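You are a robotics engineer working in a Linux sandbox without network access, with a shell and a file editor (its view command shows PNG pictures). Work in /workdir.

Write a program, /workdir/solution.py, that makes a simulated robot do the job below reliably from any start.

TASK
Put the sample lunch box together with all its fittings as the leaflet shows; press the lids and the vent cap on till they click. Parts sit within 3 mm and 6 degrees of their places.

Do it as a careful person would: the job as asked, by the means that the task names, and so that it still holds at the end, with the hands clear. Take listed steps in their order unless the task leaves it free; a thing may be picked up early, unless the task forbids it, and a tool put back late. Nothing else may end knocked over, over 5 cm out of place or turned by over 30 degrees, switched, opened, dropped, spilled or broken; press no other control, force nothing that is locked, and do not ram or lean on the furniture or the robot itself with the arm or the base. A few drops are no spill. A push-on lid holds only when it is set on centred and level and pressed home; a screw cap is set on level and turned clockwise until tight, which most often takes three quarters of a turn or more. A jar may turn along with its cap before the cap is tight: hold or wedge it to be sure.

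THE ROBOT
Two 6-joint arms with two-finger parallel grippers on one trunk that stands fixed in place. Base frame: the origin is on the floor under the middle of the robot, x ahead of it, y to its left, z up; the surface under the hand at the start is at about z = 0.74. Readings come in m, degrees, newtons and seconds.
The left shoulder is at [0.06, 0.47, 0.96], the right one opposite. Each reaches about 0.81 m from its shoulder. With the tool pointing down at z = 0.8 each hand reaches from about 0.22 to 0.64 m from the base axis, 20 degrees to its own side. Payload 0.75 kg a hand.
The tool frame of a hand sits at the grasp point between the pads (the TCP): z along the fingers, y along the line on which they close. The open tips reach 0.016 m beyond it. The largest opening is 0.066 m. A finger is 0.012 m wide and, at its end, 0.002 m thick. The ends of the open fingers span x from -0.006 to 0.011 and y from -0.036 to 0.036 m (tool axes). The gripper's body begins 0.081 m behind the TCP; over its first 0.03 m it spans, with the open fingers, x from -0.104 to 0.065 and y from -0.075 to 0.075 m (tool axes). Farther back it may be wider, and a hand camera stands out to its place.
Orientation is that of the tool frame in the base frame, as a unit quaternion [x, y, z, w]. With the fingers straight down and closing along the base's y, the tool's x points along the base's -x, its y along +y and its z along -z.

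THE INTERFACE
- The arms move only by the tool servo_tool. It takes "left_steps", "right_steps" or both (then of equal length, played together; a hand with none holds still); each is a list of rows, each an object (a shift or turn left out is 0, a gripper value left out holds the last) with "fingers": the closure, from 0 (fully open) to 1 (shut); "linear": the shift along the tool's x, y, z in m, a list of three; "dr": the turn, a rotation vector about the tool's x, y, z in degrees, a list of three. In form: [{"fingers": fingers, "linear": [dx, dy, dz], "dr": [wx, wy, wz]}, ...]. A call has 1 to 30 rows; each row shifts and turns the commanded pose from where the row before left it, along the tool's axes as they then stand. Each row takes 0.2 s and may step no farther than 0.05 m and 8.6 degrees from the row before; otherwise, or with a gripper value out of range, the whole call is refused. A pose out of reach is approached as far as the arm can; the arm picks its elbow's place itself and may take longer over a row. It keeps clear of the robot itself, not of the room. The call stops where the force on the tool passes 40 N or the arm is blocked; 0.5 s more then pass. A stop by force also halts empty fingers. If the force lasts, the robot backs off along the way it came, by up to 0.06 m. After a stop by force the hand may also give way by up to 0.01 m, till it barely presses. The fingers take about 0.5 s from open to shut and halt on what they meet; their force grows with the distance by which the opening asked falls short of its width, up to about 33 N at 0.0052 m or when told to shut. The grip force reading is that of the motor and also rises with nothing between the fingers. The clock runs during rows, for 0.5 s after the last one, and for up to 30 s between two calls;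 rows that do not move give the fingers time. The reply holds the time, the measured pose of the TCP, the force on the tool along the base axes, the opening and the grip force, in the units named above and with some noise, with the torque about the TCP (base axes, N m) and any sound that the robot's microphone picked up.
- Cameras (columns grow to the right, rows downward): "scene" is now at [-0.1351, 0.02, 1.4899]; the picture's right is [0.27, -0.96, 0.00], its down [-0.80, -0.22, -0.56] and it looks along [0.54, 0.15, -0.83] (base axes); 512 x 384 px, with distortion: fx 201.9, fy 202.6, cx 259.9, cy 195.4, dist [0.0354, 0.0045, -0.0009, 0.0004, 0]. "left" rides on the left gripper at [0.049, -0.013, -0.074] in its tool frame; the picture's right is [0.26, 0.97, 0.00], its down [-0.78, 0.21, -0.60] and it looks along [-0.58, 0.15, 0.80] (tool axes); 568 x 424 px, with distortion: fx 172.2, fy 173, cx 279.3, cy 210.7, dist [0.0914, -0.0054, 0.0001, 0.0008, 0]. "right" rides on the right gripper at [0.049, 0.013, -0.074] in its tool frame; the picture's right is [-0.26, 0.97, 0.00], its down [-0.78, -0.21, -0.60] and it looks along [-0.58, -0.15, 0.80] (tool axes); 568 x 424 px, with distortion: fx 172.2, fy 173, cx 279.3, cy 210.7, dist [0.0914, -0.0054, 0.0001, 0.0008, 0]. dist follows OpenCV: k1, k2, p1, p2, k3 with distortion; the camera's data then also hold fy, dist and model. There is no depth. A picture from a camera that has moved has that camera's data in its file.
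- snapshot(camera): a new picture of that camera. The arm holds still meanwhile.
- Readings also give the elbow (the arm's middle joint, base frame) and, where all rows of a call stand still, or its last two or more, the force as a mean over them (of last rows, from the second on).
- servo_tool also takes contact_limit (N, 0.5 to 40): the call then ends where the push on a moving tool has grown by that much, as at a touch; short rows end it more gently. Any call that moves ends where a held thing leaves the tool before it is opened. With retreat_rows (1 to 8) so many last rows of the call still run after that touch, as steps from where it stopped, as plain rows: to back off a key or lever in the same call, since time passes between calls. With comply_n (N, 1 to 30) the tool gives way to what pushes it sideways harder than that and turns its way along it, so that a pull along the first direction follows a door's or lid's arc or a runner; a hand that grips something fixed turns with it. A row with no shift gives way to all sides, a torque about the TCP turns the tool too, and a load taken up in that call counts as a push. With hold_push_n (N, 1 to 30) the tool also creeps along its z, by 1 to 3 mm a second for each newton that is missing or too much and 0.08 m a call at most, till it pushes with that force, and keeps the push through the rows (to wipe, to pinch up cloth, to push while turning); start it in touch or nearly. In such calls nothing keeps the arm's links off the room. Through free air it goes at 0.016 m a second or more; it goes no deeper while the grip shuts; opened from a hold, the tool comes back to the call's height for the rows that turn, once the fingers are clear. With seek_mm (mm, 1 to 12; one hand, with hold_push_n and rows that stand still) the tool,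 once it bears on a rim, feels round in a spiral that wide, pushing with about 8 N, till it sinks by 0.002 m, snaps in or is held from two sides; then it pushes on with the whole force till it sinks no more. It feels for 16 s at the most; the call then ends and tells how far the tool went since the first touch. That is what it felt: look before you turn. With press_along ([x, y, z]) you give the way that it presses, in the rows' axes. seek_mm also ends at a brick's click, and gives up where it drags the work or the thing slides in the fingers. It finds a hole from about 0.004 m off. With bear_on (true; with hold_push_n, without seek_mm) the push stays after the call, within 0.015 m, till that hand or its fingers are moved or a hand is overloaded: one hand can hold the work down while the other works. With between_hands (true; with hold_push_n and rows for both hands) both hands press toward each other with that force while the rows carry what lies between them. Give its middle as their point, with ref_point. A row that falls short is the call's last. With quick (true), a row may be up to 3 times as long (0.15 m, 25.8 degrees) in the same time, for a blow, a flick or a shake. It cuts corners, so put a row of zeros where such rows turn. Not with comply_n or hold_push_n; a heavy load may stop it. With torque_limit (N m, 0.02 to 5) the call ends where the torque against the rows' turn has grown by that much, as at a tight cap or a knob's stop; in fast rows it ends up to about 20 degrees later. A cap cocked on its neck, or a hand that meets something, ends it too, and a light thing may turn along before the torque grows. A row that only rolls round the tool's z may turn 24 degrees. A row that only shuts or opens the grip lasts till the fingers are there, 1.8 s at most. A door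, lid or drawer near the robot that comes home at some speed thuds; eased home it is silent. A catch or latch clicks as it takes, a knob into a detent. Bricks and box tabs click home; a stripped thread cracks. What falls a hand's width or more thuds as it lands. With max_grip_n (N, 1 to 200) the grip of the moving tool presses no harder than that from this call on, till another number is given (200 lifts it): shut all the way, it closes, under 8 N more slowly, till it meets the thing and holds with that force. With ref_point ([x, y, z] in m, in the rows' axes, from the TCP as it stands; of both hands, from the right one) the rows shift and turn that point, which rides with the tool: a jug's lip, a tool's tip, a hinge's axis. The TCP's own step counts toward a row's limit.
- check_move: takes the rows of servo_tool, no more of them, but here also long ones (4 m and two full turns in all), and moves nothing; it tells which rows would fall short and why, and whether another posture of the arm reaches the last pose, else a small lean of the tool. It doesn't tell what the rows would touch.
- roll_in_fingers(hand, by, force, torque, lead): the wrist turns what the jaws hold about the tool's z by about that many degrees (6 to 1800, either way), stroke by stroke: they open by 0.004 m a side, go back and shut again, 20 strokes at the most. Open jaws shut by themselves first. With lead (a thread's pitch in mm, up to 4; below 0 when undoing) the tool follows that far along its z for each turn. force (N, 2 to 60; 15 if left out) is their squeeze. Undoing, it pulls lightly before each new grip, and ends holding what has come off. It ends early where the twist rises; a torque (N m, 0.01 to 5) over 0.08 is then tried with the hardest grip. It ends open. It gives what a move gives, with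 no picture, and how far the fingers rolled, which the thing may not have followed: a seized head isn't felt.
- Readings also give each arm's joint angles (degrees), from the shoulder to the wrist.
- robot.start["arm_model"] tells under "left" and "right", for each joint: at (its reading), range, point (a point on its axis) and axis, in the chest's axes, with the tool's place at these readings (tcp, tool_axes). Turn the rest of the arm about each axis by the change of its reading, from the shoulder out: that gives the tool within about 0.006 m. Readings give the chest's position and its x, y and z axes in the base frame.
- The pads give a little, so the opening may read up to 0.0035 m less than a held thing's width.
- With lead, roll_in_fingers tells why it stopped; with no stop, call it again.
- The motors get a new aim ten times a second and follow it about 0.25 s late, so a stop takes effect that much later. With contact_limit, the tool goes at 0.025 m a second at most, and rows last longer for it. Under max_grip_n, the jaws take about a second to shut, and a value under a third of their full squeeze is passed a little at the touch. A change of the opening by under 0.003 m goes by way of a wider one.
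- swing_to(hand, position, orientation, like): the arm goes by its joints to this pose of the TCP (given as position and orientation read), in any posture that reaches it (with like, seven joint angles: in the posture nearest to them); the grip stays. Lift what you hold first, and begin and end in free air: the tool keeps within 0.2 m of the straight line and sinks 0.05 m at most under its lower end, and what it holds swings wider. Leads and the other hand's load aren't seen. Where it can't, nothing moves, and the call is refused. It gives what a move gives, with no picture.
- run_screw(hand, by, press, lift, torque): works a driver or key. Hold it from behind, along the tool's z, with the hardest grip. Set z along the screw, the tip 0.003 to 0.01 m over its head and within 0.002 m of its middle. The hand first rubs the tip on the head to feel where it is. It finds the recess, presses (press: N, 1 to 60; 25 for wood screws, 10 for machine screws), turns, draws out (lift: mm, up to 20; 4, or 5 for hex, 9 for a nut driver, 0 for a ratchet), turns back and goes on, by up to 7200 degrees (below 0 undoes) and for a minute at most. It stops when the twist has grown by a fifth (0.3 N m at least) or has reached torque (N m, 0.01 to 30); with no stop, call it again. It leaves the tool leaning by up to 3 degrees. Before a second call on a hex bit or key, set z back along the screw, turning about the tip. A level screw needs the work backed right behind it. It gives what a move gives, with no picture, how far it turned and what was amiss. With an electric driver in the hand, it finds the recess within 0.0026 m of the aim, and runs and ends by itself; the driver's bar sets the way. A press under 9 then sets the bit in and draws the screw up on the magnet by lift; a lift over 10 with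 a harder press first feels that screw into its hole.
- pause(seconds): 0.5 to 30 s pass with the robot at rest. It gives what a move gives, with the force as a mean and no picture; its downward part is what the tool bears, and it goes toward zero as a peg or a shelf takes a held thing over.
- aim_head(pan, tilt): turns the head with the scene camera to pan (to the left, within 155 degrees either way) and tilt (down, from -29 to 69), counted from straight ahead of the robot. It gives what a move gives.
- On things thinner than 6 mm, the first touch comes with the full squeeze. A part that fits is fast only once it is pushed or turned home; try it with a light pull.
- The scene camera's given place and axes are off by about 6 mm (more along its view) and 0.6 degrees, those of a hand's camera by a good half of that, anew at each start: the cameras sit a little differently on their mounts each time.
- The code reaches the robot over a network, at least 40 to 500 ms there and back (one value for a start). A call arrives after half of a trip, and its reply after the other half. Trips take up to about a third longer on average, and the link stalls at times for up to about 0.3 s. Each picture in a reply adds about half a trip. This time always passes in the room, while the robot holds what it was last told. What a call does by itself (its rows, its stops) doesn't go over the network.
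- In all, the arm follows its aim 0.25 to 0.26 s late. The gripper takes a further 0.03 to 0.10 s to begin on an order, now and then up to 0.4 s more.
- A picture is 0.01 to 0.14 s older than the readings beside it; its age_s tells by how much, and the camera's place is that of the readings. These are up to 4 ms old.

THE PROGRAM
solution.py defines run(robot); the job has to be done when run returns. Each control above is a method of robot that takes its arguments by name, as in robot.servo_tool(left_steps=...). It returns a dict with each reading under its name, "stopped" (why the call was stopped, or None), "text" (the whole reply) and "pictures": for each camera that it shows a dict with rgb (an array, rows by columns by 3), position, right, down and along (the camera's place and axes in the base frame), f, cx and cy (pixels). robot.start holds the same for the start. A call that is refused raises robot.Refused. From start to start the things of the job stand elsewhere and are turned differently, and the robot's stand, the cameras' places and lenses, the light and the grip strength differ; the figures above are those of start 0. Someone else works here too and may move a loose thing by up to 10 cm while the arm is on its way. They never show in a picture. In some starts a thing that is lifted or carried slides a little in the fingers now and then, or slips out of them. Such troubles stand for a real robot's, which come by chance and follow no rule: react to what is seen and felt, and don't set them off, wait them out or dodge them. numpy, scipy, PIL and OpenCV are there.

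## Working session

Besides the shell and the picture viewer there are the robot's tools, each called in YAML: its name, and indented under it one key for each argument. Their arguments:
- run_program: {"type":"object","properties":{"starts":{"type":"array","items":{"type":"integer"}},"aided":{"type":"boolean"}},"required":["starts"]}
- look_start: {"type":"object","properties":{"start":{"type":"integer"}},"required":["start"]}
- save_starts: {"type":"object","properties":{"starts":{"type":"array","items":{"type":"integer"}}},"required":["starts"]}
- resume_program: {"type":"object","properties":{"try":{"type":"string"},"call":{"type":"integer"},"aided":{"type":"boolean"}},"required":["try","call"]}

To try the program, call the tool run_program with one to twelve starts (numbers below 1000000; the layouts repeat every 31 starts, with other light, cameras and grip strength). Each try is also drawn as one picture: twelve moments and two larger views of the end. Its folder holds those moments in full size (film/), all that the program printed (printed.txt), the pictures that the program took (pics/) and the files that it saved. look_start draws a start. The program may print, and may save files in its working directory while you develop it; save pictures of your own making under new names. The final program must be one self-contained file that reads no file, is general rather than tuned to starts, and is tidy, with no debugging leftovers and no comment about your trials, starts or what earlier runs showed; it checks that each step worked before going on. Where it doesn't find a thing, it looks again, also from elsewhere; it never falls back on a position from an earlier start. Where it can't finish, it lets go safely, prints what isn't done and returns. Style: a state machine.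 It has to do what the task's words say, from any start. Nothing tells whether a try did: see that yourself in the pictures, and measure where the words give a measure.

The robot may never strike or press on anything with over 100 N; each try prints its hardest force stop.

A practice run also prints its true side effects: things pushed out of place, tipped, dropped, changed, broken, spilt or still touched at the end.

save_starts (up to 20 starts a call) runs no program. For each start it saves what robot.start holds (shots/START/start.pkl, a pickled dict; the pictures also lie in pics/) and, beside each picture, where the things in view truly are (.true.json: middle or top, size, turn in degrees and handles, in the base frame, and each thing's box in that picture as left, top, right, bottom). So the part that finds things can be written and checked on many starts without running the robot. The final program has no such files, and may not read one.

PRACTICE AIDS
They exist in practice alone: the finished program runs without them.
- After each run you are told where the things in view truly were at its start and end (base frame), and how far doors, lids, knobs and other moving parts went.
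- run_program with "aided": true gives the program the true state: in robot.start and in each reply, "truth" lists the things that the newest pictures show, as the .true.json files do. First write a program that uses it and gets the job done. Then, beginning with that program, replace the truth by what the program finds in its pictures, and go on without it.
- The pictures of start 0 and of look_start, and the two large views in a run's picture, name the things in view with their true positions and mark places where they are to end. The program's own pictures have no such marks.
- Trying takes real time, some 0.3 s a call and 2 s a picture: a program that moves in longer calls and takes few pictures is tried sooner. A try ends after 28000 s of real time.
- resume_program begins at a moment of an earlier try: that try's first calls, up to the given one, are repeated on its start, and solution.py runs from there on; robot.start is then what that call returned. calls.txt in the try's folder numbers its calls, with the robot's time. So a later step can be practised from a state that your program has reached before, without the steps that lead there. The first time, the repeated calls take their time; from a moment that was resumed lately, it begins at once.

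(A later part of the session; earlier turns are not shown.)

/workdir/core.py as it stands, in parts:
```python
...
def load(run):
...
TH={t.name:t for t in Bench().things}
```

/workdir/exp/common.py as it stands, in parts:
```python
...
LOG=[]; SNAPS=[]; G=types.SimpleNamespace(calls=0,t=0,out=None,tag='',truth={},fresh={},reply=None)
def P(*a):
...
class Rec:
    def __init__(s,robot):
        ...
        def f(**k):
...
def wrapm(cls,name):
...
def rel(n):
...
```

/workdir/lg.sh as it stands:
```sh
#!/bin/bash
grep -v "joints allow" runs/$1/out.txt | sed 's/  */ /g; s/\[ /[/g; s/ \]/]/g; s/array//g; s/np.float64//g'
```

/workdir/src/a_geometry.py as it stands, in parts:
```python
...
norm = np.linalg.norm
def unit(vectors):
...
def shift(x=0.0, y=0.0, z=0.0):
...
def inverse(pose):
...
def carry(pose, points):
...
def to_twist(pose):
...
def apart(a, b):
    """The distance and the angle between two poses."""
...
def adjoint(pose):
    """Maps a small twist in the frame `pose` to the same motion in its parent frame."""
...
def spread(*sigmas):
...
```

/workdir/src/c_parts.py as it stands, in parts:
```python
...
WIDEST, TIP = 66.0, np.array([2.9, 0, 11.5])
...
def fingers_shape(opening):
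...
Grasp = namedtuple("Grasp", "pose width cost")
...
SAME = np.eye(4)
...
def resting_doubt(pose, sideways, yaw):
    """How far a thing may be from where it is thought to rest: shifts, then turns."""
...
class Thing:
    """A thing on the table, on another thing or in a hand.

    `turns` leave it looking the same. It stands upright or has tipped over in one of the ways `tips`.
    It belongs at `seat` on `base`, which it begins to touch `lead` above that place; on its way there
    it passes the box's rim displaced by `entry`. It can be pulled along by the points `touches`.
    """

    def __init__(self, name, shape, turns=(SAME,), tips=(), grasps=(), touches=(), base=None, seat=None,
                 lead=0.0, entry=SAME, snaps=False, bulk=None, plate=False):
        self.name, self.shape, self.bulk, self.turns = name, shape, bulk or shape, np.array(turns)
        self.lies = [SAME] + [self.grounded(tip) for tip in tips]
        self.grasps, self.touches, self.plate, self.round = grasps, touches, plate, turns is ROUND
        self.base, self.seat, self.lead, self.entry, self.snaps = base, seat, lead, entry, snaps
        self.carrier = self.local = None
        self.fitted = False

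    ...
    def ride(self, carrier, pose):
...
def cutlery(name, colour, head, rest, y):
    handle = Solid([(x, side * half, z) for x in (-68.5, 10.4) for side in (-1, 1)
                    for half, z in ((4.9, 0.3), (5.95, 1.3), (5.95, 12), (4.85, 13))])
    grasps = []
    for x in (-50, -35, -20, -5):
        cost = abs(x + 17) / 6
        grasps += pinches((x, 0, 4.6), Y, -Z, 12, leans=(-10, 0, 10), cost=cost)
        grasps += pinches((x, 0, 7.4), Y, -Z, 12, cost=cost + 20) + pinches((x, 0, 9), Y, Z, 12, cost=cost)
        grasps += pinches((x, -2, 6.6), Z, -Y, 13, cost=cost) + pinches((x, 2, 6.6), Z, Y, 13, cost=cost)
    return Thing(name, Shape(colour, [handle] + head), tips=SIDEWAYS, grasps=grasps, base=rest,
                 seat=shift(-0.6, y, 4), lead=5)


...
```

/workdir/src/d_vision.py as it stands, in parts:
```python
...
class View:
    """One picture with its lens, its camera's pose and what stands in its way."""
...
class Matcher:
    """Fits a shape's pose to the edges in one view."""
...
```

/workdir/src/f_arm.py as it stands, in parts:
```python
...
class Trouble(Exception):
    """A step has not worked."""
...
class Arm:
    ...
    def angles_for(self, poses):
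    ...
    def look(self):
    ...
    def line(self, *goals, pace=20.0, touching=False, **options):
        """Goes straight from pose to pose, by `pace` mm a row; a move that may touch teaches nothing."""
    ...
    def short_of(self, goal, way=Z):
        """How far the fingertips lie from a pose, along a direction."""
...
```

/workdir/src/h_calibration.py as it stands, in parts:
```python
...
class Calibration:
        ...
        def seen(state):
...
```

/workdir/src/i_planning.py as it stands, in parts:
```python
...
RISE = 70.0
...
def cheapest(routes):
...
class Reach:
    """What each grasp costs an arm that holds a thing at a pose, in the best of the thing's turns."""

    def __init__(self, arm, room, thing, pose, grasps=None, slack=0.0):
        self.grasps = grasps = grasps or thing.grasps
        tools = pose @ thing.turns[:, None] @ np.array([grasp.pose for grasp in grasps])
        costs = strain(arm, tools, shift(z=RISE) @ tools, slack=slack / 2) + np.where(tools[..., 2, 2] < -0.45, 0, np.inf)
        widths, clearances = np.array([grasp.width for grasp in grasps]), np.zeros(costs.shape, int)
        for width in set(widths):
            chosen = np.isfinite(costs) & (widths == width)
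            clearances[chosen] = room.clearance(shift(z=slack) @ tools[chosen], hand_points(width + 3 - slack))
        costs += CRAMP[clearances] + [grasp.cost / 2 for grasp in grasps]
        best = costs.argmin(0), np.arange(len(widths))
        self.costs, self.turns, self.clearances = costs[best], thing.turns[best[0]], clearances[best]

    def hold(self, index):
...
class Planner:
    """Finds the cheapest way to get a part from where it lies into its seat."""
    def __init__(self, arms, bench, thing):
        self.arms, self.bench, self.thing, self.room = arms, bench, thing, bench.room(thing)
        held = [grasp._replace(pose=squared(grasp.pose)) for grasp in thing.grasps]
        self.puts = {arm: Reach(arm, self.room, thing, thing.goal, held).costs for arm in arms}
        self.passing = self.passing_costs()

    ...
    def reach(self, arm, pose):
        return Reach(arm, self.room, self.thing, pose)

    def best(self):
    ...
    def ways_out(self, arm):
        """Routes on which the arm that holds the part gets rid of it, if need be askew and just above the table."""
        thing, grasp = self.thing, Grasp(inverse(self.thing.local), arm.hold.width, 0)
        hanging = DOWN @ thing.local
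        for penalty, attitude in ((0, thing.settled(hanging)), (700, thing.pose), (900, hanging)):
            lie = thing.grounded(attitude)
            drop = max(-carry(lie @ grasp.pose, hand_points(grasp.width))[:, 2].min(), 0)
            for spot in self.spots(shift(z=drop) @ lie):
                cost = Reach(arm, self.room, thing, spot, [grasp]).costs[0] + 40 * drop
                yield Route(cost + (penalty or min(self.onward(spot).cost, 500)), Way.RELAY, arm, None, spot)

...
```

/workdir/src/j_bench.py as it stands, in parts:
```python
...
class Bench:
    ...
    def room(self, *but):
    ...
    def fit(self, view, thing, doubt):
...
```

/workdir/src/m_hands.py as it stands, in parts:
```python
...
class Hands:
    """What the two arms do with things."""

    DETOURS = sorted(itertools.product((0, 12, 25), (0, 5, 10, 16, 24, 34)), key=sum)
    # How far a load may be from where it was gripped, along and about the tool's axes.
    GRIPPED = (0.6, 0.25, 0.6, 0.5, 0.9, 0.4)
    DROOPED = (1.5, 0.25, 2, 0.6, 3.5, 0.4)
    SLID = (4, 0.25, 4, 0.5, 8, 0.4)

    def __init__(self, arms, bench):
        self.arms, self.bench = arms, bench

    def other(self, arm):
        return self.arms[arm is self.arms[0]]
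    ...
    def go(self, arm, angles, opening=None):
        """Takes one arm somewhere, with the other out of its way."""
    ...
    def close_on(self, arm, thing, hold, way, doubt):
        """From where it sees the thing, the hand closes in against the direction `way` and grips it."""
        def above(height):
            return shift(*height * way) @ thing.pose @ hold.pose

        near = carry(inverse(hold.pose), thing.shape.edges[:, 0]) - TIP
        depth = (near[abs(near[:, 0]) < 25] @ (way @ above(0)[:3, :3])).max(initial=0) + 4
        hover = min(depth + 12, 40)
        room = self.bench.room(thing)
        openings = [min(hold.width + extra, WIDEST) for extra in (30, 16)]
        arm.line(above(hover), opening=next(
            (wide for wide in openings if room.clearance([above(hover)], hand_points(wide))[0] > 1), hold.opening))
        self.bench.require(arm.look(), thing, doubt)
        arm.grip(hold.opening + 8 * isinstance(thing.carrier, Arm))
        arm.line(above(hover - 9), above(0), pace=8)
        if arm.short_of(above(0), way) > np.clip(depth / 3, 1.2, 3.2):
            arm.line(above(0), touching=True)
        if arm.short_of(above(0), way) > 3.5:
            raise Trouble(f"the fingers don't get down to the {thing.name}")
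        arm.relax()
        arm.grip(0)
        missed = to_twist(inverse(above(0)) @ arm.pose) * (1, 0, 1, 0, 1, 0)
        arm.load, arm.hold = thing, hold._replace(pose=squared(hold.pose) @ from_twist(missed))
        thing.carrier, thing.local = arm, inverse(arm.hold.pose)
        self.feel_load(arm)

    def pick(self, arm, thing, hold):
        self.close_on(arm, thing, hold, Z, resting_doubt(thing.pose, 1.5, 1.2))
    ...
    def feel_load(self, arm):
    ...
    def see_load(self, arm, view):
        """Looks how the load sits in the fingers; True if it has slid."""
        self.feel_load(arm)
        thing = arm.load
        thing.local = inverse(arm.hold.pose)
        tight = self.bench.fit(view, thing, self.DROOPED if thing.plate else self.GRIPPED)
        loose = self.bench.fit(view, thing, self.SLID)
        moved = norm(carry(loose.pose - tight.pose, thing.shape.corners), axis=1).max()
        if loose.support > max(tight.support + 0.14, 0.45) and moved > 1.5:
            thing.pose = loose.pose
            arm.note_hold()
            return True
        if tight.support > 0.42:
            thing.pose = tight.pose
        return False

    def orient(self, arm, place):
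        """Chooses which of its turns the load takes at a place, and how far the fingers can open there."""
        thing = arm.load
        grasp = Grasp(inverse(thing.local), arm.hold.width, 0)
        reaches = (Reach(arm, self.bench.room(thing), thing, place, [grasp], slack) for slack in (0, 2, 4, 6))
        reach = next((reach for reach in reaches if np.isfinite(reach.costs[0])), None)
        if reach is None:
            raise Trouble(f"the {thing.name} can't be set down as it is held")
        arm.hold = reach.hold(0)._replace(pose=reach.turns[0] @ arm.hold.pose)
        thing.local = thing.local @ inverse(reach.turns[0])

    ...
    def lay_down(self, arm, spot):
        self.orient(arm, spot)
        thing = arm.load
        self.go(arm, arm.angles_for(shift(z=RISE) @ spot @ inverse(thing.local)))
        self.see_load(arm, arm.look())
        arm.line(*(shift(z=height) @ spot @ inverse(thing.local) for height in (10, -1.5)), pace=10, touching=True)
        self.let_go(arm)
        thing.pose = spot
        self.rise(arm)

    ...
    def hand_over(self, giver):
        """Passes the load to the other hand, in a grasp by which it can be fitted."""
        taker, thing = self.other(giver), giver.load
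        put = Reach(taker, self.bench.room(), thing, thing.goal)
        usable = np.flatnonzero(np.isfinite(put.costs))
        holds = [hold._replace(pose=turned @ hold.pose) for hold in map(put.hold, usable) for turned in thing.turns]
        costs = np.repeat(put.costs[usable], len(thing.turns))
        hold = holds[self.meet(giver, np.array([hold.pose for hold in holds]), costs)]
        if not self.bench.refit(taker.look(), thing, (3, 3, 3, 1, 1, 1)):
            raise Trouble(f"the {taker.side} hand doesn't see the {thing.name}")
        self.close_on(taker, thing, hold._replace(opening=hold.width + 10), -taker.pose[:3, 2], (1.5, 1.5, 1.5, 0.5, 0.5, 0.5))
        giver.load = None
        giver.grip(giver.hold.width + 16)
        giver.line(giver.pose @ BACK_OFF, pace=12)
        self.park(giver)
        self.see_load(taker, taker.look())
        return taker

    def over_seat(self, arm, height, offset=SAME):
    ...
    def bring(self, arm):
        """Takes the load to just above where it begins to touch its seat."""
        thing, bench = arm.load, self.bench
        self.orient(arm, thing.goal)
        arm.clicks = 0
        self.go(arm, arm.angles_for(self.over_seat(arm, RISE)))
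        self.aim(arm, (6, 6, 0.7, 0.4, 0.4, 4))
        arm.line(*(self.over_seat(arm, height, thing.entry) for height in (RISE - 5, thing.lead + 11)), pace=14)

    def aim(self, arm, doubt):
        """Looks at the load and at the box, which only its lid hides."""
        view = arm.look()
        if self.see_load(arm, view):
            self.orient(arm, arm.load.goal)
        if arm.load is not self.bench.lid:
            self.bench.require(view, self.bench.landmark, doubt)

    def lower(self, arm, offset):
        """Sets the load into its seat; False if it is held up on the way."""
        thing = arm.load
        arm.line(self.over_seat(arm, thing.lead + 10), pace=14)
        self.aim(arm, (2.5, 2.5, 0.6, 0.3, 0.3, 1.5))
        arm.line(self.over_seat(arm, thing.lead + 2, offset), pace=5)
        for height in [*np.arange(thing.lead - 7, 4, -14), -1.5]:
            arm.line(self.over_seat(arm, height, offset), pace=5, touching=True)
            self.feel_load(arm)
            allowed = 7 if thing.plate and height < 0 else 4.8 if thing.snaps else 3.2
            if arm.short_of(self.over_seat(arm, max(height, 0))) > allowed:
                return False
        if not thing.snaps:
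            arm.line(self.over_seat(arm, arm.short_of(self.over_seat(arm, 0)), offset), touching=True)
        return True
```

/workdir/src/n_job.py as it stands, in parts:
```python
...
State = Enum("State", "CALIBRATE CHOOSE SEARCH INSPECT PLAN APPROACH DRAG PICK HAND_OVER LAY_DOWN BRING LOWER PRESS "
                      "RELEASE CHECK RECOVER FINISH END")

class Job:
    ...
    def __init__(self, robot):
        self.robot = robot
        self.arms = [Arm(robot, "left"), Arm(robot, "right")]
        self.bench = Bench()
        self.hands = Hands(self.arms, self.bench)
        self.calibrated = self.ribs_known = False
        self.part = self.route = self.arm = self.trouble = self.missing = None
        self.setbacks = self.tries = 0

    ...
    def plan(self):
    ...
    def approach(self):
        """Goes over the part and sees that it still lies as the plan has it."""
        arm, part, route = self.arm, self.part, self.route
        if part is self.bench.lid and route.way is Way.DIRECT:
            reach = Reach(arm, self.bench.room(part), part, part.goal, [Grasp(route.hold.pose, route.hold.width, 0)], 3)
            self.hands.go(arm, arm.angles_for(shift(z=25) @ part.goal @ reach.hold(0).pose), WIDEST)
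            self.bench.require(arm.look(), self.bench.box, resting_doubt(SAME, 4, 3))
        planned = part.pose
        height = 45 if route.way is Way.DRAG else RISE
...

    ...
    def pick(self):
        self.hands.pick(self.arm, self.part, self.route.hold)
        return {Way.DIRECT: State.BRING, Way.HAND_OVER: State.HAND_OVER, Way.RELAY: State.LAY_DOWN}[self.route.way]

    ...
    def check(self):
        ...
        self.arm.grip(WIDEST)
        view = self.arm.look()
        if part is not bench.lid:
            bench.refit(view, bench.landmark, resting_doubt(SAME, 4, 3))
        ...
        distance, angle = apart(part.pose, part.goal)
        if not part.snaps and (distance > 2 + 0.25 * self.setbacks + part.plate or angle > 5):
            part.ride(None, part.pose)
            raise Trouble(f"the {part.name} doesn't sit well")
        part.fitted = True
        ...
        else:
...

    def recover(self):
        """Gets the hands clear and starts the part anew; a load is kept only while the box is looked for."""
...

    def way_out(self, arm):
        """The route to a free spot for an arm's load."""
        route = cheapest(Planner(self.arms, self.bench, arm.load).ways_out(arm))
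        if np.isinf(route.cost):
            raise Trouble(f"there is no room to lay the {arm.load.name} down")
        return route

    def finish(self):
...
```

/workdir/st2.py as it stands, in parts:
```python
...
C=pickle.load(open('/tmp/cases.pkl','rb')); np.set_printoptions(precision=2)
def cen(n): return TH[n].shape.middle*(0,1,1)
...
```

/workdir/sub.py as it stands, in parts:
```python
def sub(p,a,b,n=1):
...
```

```bash
cd /workdir && ./lg.sh 025_start25 | awk '/PLAN cutlery rest/{f=1} f' | cut -c1-150 | head -70; for d in runs/02[1235]_*; do ./lg.sh $(basename $d) | awk -v r=$(basename $d) '/PLAN cutlery rest/{getline; ro=$0} /RESULT cutlery rest/{print r, ro, "|", $0}' | sed 's/route//; s/RESULT cutlery rest//' | cut -c1-130; done
```

```text
501 PLAN cutlery rest
501 route DIRECT left 0.61 open 66 at [0. 0. 6.7] tilt 9.75
501 APPROACH
517 fit#72 cutlery rest 0.97 360 d [0.9 -1.5 0.5 -0.2 0.2 0.1] err [-3.4 1.7 1.5] tilt 0
517 PICK
519 line dz -52 miss [0.5 0.6 1.] w 65.7
519 fit#73 cutlery rest 0.95 342 d [0.1 0.1 0.3 -0.2 0.1 0.] err [-3.3 1.8 1.3] tilt 0
520 grip 66.00 -> 65.70 0.00
522 line dz -19 miss [-0.2 0.1 -0.1] w 65.7
524 grip 0.00 -> 55.20 32.80
526 line dz 70 miss [-1.2 -0.7 -1.3] w 55.2
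526 fit#74 cutlery rest tight 0.89 302 d [0.8 0.7 -0. 0.1 -0.6 0.1] err [-3.4 0.6 0.1] tilt 0
526 fit#74 cutlery rest loose 0.94 303 d [1.8 1.7 0.2 -0.1 -0.2 0.1] err [-2.4 1.6 0.3] tilt 0
526 BRING
536 fit#75 cutlery rest tight 0.83 300 d [-0. 0.8 0.4 0.2 0.2 0.] err [-1.4 4.7 0.9] tilt 0
536 fit#75 cutlery rest loose 0.87 307 d [-0.1 2. 0.3 -0.2 0.4 0.1] err [-1.5 6. 0.7] tilt 0
536 fit#75 box 0.79 172 d [0.2 -1.2 0.4 0.1 0. 0.3] err [-2.5 0.5 1.] tilt 0
539 line dz -35 miss [1.3 0.5 -0.5] w 55.2
539 LOWER
540 line dz -1 miss [-0.7 -0.1 1.1] w 55.2
540 fit#76 cutlery rest tight 0.90 297 d [-0. -1.2 0.1 -0.6 0.4 0.2] err [-1.5 2.9 0.2] tilt 1
540 fit#76 cutlery rest loose 0.95 296 d [0. -2.7 0.4 -0.1 0.2 0.1] err [-1.5 1.4 0.5] tilt 1
540 fit#76 box 0.78 174 d [0.5 0.4 0.4 0.1 0.2 -0.1] err [-2. 0.9 1.] tilt 0
542 line dz -9 miss [0.8 0.3 -0.3] w 55.2
544 line dz -9 miss [0.4 -1. 2.2] w 55.2
546 line dz -20 miss [2.2 -2.4 11.5] w 55.2
546 LOWER
547 line dz 23 miss [0.4 -0.9 1.3] w 55.2
547 fit#77 cutlery rest tight 0.89 286 d [-0. -1.7 0.3 -7.5 0.3 0.1] err [-1.7 3.1 0.2] tilt 8
547 fit#77 cutlery rest loose 0.94 283 d [0. -2.9 0.8 -7.4 0.1 0.1] err [-1.7 1.9 0.6] tilt 8
547 fit#77 box 0.79 173 d [0.1 0.1 0.4 0.1 0.2 0.] err [-1.9 2. 1.] tilt 0
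550 line dz -9 miss [0.5 0.8 -0.3] w 55.2
552 line dz -9 miss [-0.2 -1.2 0.5] w 55.2
554 line dz -18 miss [2. -3. 11.7] w 55.2
554 LOWER
555 line dz 23 miss [-1.1 -0.6 -1.1] w 55.2
555 fit#78 cutlery rest tight 0.20 306 d [0.1 0.3 0.3 1.3 0.3 -0.3] err [-1.1 4.2 -0.3] tilt 7
555 fit#78 cutlery rest loose 0.91 275 d [0. -2.9 0.9 -14.1 -0. 0.] err [-1.2 1. 0.2] tilt 7
555 fit#78 box 0.83 168 d [-0.1 -0.1 0.4 0. 0.1 0.1] err [-2. 1.9 1.] tilt 0
555 RECOVER !! the left arm can't go straight there
557 line dz 13 miss [0.7 0.3 0.6] w 55.2
557 RECOVER !! there is no room to lay the cutlery rest down
557 RECOVER !! there is no room to lay the cutlery rest down
557 RECOVER !! there is no room to lay the cutlery rest down
557 RECOVER !! there is no room to lay the cutlery rest down
557 RECOVER !! there is no room to lay the cutlery rest down
557 RECOVER !! there is no room to lay the cutlery rest down
557 RECOVER !! there is no room to lay the cutlery rest down
557 RECOVER !! there is no room to lay the cutlery rest down
557 RECOVER !! there is no room to lay the cutlery rest down
557 FINISH
557 cpu 148.93
021_start0 482  DIRECT left 3.48 open 66 at [0. 0. 7.6] tilt 25.03 | 540  True tries 2 [1. 1. 43.] 0.00 0 [39. 48.]
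021_start1 867  DIRECT left 0.65 open 66 at [0. 0. 6.7] tilt 10.01 | 912  True tries 2 [1. -0. 43.] -180.00 0 [39. 48.]
021_start10 607  DIRECT left 1.34 open 66 at [0. 0. 7.1] tilt 14.59 | 649  True tries 1 [0. 0. 43.] 0.00 0 [39. 48.]
021_start6 529  DIRECT left 0.38 open 66 at [0. 0. 6.4] tilt 5.02 | 571  True tries 1 [1. 1. 43.] -180.00 0 [39. 48.]
022_start2 515  DIRECT left 3.92 open 66 at [0. 0. 7.6] tilt 25.03 | 562  True tries 1 [0. 0. 43.] 0.00 0 [39. 48.]
022_start3 524  DIRECT left 0.12 open 66 at [0. 0. 6.] tilt 0.21 | 570  True tries 1 [-1. -1. 43.] -180.00 0 [39. 48.]
022_start4 859  DIRECT left 3.53 open 66 at [0. 0. 7.3] tilt 20.05 | 920  True tries 3 [-0.9 -1.1 43.] 0.00 0 [39. 48.]
022_start7 537  DIRECT left 3.86 open 66 at [0. 0. 7.3] tilt 19.98 | 586  True tries 1 [-1. 0. 43.] 0.00 0 [39. 48.]
022_start8 475  DIRECT left 1.44 open 66 at [0. 0. 7.1] tilt 15.05 | 520  True tries 1 [1. -1. 43.] -180.00 0 [39. 48.]
023_start11 452  DIRECT left 0.00 open 66 at [0. 0. 6.] tilt 0.03 | 508  True tries 3 [-0.9 -1.1 43.] 1.00 0 [39. 48.]
023_start12 509  DIRECT left 3.27 open 66 at [0. 0. 7.3] tilt 20.04 | 567  True tries 1 [1. 0. 43.] -1.00 0 [39. 48.]
023_start13 532  DIRECT left 1.39 open 66 at [0. 0. 7.1] tilt 15.00 | 576  True tries 1 [-1. 0. 43.] -180.00 0 [39. 48.]
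023_start14 629  DIRECT left 3.22 open 66 at [0. 0. 7.3] tilt 19.72 | 674  True tries 1 [-0. -1. 43.] 0.00 0 [39. 48.]
023_start15 524  DIRECT left 3.10 open 66 at [0. 0. 7.3] tilt 20.18 | 576  True tries 1 [-1. 0. 43.] 0.00 0 [39. 48.]
023_start16 447  DIRECT left 3.58 open 66 at [0. 0. 7.6] tilt 25.11 | 505  True tries 1 [0. 0. 43.] 0.00 0 [39. 48.]
023_start9 503  DIRECT left 0.28 open 66 at [0. 0. 6.4] tilt 4.94 | 541  True tries 1 [1.2 -0.8 43.] -180.00 0 [39. 48.]
025_start17 753  DIRECT left 0.00 open 66 at [0. 0. 6.] tilt 0.10 | 802  True tries 1 [1. -1. 43.] -180.00 0 [39. 48.]
025_start18 703  DIRECT left 0.26 open 66 at [0. 0. 6.4] tilt 4.85 | 740  True tries 1 [-1. 0. 43.] -180.00 0 [39. 48.]
025_start19 529  DIRECT left 0.00 open 66 at [0. 0. 6.] tilt 0.35 | 577  True tries 1 [0. 0. 43.] -180.00 0 [39. 48.]
025_start20 631  DIRECT left 1.13 open 66 at [0. 0. 7.1] tilt 15.04 | 681  True tries 1 [0. 0. 43.] 0.00 0 [39. 48.]
025_start21 783  DIRECT left 3.17 open 66 at [0. 0. 7.3] tilt 20.11 | 838  True tries 1 [-1. 0. 43.] 0.00 0 [39. 48.]
025_start22 463  DIRECT left 0.94 open 66 at [0. 0. 6.7] tilt 9.92 | 511  True tries 2 [1. 0. 43.] -180.00 0 [39. 48.]
025_start24 684  DIRECT left 9.79 open 66 at [0. 0. 6.7] tilt 9.93 | 729  True tries 1 [0.9 1.1 43.] 0.00 0 [39. 48.]
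025_start27 442  DIRECT left 1.10 open 66 at [0. 0. 6.7] tilt 10.07 | 483  True tries 1 [0. -1. 43.] -180.00 0 [39. 48.]
025_start28 442  DIRECT left 5.30 open 66 at [0. 0. 7.6] tilt 25.03 | 496  True tries 1 [1. -1. 43.] 0.00 0 [39. 48.]
025_start29 463  DIRECT left 0.74 open 66 at [0. 0. 6.7] tilt 10.05 | 507  True tries 1 [0. 0. 43.] -180.00 0 [39. 48.]
025_start30 453  DIRECT left 0.11 open 66 at [0. 0. 6.4] tilt 4.97 | 500  True tries 1 [-0. -1. 43.] 0.00 0 [39. 48.]
```

```bash
cd /workdir && cat st3.py; cat > st5.py <<'E'
from st2 import *
import multiprocessing as mp
def view(c): return View({**c['pic'],'rgb':cv2.imdecode(c['pic']['rgb'],1)},c['cam'],c['tint'],[(fingers_shape(c['opening']),c['tool'])])
PR={'a':(0.6,.25,.6,.5,.9,.4),'b':(1.3,.25,.6,.5,.9,.4),'c':(2.2,.25,.6,.5,.6,.4),'d':(1.3,.4,1,.5,.6,.4)}
def one(k):
    c=C[k]; v=view(c); f=c['fits'][0]; t=TH[c['n']]; g=f['guess']
    m=Matcher(v,t.shape,[(TH[n].shape,p) for n,p in f['poses'].items() if n!=c['n']]); fr=adjoint(inverse(g)@c['tool']@shift(*TIP))
    y=unit(c['tool'][:3,1]*(1,1,0)); F=np.c_[np.cross(Z,y),y,Z]
    return [(carry(m.fit(g,fr@spread(*d)@fr.T).pose,cen(c['n']))-c['c'])@F for d in PR.values()]
if __name__=='__main__':
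  with mp.Pool(2) as p:
    for grp in (('spoon',),('fork',),('orange pot lid','purple pot lid'),('orange pot','purple pot'),('cutlery rest',)):
        K=list({(c['r'],c['n']):k for k,c in list(enumerate(C))[::-1] if c['n'] in grp and c['tag']=='lower'}.values())
        E=np.array(p.map(one,K))
        print(grp[0],len(K),*['| %s rms %s max %.1f'%(n,np.sqrt((E[:,i]**2).mean(0)),norm(E[:,i,:2],axis=1).max()) for i,n in enumerate(PR)])
E
time OMP_NUM_THREADS=1 python3 st5.py
```

```text
from st2 import *
def view(c):
    pic={**c['pic'],'rgb':cv2.imdecode(c['pic']['rgb'],1)}; return View(pic,c['cam'],c['tint'],[(fingers_shape(c['opening']),c['tool'])])
if __name__=='__main__':
  ims=[]
  for c in C:
    if c['n'] in('cutlery rest','spoon','fork') and abs(err(c,c['fits'][0]['pose'])[0])>1.7:
        print(c['r'],c['i'],c['n'],c['tag'],*[err(c,p) for p in (c['fits'][0]['guess'],c['fits'][0]['pose'],c['fits'][-1]['pose'])],*['%.2f'%f['support'] for f in c['fits']])
spoon 18 | a rms [0.66 0.4  0.63] max 1.4 | b rms [0.66 0.4  0.63] max 1.3 | c rms [0.66 0.4  0.64] max 1.3 | d rms [0.9  0.41 0.83] max 2.9
fork 18 | a rms [0.98 0.47 1.09] max 2.2 | b rms [0.72 0.47 1.09] max 1.7 | c rms [0.73 0.49 1.14] max 1.7 | d rms [1.05 0.48 1.29] max 3.1
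orange pot lid 37 | a rms [0.97 0.67 0.86] max 2.8 | b rms [0.99 0.67 0.87] max 2.3 | c rms [0.95 0.67 0.9 ] max 2.4 | d rms [1.1  0.66 0.85] max 2.7
orange pot 40 | a rms [0.76 0.68 1.01] max 2.4 | b rms [0.73 0.68 0.98] max 2.3 | c rms [0.73 0.68 0.97] max 2.3 | d rms [0.73 0.69 1.  ] max 2.4
cutlery rest 19 | a rms [0.71 0.51 0.41] max 2.0 | b rms [0.7  0.52 0.4 ] max 1.5 | c rms [0.74 0.52 0.4 ] max 1.6 | d rms [0.69 0.52 0.39] max 1.6
real	1m15.868s
user	1m45.730s
sys	0m3.308s
```

```bash
cd /workdir && cat sub.py mk.sh && cp -r src old/src_025 && cat > /tmp/e1.py <<'E'
from sub import *
sub('m','GRIPPED = (0.6,','GRIPPED = (1.4,')
sub('i','''    def __init__(self, arm, room, thing, pose, grasps=None, slack=0.0):
        self.grasps = grasps = grasps or thing.grasps
        tools = pose @ thing.turns[:, None] @''','''    def __init__(self, arm, room, pose, turns, grasps, slack=0.0):
        self.grasps = grasps
        tools = pose @ turns[:, None] @''')
sub('i','costs[best], thing.turns[best[0]]','costs[best], turns[best[0]]')
sub('i','Reach(arm, self.room, thing, thing.goal, held)','Reach(arm, self.room, thing.goal, thing.turns, held)')
sub('i','Reach(arm, self.room, self.thing, pose)','Reach(arm, self.room, pose, self.thing.turns, self.thing.grasps)')
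sub('i','Reach(arm, self.room, thing, spot, [grasp])','Reach(arm, self.room, spot, thing.turns, [grasp])')
sub('m','Reach(taker, self.bench.room(), thing, thing.goal)','Reach(taker, self.bench.room(), thing.goal, thing.turns, thing.grasps)')
sub('n','''Reach(arm, self.bench.room(part), part, part.goal, [Grasp(route.hold.pose, route.hold.width, 0)], 3)''','''Reach(arm, self.bench.room(part), part.goal, part.turns, [Grasp(*route.hold[:2], 0)], 3)''')
sub('m','''    def orient(self, arm, place):
        """Chooses which of its turns the load takes at a place, and how far the fingers can open there."""''','''    def orient(self, arm, place, turns):
        """Chooses which of some turns the load takes at a place, and how far the fingers can open there."""''')
sub('m','Reach(arm, self.bench.room(thing), thing, place, [grasp], slack)','Reach(arm, self.bench.room(thing), place, turns, [grasp], slack)')
sub('m','''        self.orient(arm, spot)
        thing = arm.load
''','''        thing = arm.load
        self.orient(arm, spot, thing.turns)
''')
sub('m','''        thing, bench = arm.load, self.bench
        self.orient(arm, thing.goal)
''','''        thing = arm.load
        self.orient(arm, thing.goal, thing.turns)
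''')
sub('m','self.orient(arm, arm.load.goal)','self.orient(arm, arm.load.goal, SAME[None])')
sub('m','''        """From where it sees the thing, the hand closes in against the direction `way` and grips it."""''','''        """Closes in on a thing against the direction `way` and grips it; gives the pose in which it was last seen."""''')
sub('m','''        missed = to_twist(inverse(above(0)) @ arm.pose) * (1, 0, 1, 0, 1, 0)
''','''        seen, missed = thing.pose, to_twist(inverse(above(0)) @ arm.pose) * (1, 0, 1, 0, 1, 0)
''')
sub('m','''        thing.carrier, thing.local = arm, inverse(arm.hold.pose)
        self.feel_load(arm)
''','''        thing.carrier, thing.local = arm, inverse(arm.hold.pose)
        self.feel_load(arm)
        return seen
''')
sub('m','''        if not thing.snaps:
            arm.line(self.over_seat(arm, arm.short_of(self.over_seat(arm, 0)), offset), touching=True)
        return True
''','''        if not thing.snaps:
            self.centre(arm, self.over_seat(arm, 0, offset))
        return True

    @staticmethod
    def centre(arm, pose):
        """Takes the hand, at the height that it has, as exactly over a pose as the joints' friction lets it."""
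        for _ in range(3):
            goal = shift(z=arm.short_of(pose)) @ pose
            if norm(carry(goal - arm.pose, TIP)) > 0.5:
                arm.line(goal, touching=True)

    def nudge(self, arm, thing, hold):
        """Shifts a thing that lies in its seat by as much as it has been seen to be off."""
        off = inverse(thing.pose) @ thing.goal
        self.go(arm, arm.angles_for(shift(z=RISE) @ thing.pose @ hold.pose), WIDEST)
        goal = self.close_on(arm, thing, hold, Z, resting_doubt(SAME, 1.5, 1.2)) @ off @ inverse(thing.local)
        for height in (3, -1):
            arm.line(shift(z=height) @ goal, pace=5, touching=True)
        self.centre(arm, goal)
''')
sub('c','lead=0.0, entry=SAME, snaps=False, bulk=None, plate=False):','lead=0.0, entry=SAME, snaps=False, slides=False, bulk=None, plate=False):')
sub('c','''        self.base, self.seat, self.lead, self.entry, self.snaps = base, seat, lead, entry, snaps
''','''        self.base, self.seat, self.lead, self.entry, self.snaps, self.slides = base, seat, lead, entry, snaps, slides
''')
sub('c','''it passes the box's rim displaced by `entry`. It can be pulled along by the points `touches`.''','''it passes the box's rim displaced by `entry`. It `snaps` into its seat, or `slides` about in it, or neither.
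    It can be pulled along by the points `touches`.''')
sub('c','seat=shift(-0.6, y, 4), lead=5)','seat=shift(-0.3, y, 4), lead=5, slides=True)')
sub('n','"RELEASE CHECK RECOVER','"RELEASE CHECK NUDGE RECOVER')
sub('n','''        view = self.arm.look()
        if part is not bench.lid:''','''        view = self.hands.view(part.middle, 150, -Z) if part.slides else self.arm.look()
        if part is not bench.lid:''')
sub('n','''        if not part.snaps and (distance > 2 + 0.25 * self.setbacks + part.plate or angle > 5):
            part.ride(None, part.pose)
''','''        if part.slides and 1.3 + 0.15 * self.setbacks < max(distance, angle) < 4 and self.setbacks < self.PATIENCE:
            return State.NUDGE
        if not part.snaps and (distance > 2 + 0.25 * self.setbacks + part.plate or angle > 5):
            part.ride(None, part.pose)
''')
sub('n','''    def recover(self):''','''    def nudge(self):
        self.plan()
        self.setbacks += 1
        self.hands.nudge(self.arm, self.part, self.route.hold)
        return State.RELEASE

    def recover(self):''')
sub('n','''        self.hands.pick(self.arm, self.part, self.route.hold)
''','''        self.origin = self.part.pose
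        self.hands.pick(self.arm, self.part, self.route.hold)
''')
sub('n','self.part = self.route = self.arm = self.trouble','self.part = self.origin = self.route = self.arm = self.trouble')
sub('n','''        """The route to a free spot for an arm's load."""
        route = cheapest(Planner(self.arms, self.bench, arm.load).ways_out(arm))
        if np.isinf(route.cost):
            raise Trouble(f"there is no room to lay the {arm.load.name} down")
        return route
''','''        """The route to a free spot for an arm's load, or else back to where it was picked up."""
        route = cheapest(Planner(self.arms, self.bench, arm.load).ways_out(arm))
        return route if np.isfinite(route.cost) else route._replace(spot=self.origin)
''')
E
PYTHONPATH=. python3 /tmp/e1.py; grep -n "Reach(" src/* *.py exp/* | grep -v "^src" | cut -c1-120; grep -n "def carry" -A4 src/a_geometry.py
cat > exp/rel.py <<'E'
@wrapm(Hands,'let_go')
def _(old,h,a,*k):
    n=a.load.name; s=a.load.slides and G.tag=='release'
    if s: a.look(); r=rel(n)[0]
    old(h,a,*k)
    if s: p=a.pose; a.look(); G.rel=(r,rel(n)[0],a.opening)
_res=result
def result(j):
    _res(j)
    if j.part.slides:
        f=LOG[-1]['fits']; B=f[0]['pose']
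        P('REL',j.part.name,'held',G.rel[0][:2],'open',G.rel[1][:2],'w %.0f'%G.rel[2],'end',rel(j.part.name)[0],'seen',(inverse(B)@f[-1]['pose'])[:3,3],'%.1f'%apart(f[-1]['pose'],j.part.goal)[1],'goal',(inverse(B)@j.part.goal)[:2,3],'rest',rel('cutlery rest')[0][:2],'%.2f'%f[-1]['support'],j.part.fitted)
E
./mk.sh exp/common.py exp/log.py exp/rel.py
```

```text
def sub(p,a,b,n=1):
    p=p if '/' in p else __import__('glob').glob(f'/workdir/src/{p}_*.py')[0]
    s=open(p).read(); assert a in s,(p,a); open(p,'w').write(s.replace(a,b,n))
def cut(p,a,b,new):
    p=p if '/' in p else __import__('glob').glob(f'/workdir/src/{p}_*.py')[0]
    s=open(p).read(); i=s.index(a); j=s.index(b,i+1) if b else len(s); open(p,'w').write(s[:i]+new+s[j:])
#!/bin/bash
cd /workdir; cat src/[a-y]_*.py "$@" > solution.py; python3 -c "import solution"
solution.py:1126:        self.puts = {arm: Reach(arm, self.room, thing, thing.goal, held).costs for arm in arms}
solution.py:1143:        return Reach(arm, self.room, self.thing, pose)
solution.py:1202:                cost = Reach(arm, self.room, thing, spot, [grasp]).costs[0] + 40 * drop
solution.py:1738:        reaches = (Reach(arm, self.bench.room(thing), thing, place, [grasp], slack) for slack in (0, 2,
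solution.py:1793:        put = Reach(taker, self.bench.room(), thing, thing.goal)
solution.py:1983:            reach = Reach(arm, self.bench.room(part), part, part.goal, [Grasp(route.hold.pose, route.ho
t.py:23:                    p.local=inverse(r.hold.pose)@flip; R=Reach(b,B.room(),p,p.goal); I=np.flatnonzero(np.isfinit
exp/t4.py:28:                A,D=Reach(a,room,p,p.pose),Reach(a,room,p,p.goal); c=A.costs+D.costs
60:def carry(pose, points):
61-    return np.asarray(points, float) @ pose[:3, :3].T + pose[:3, 3]
62-
63-
64-def from_twist(twist):
```

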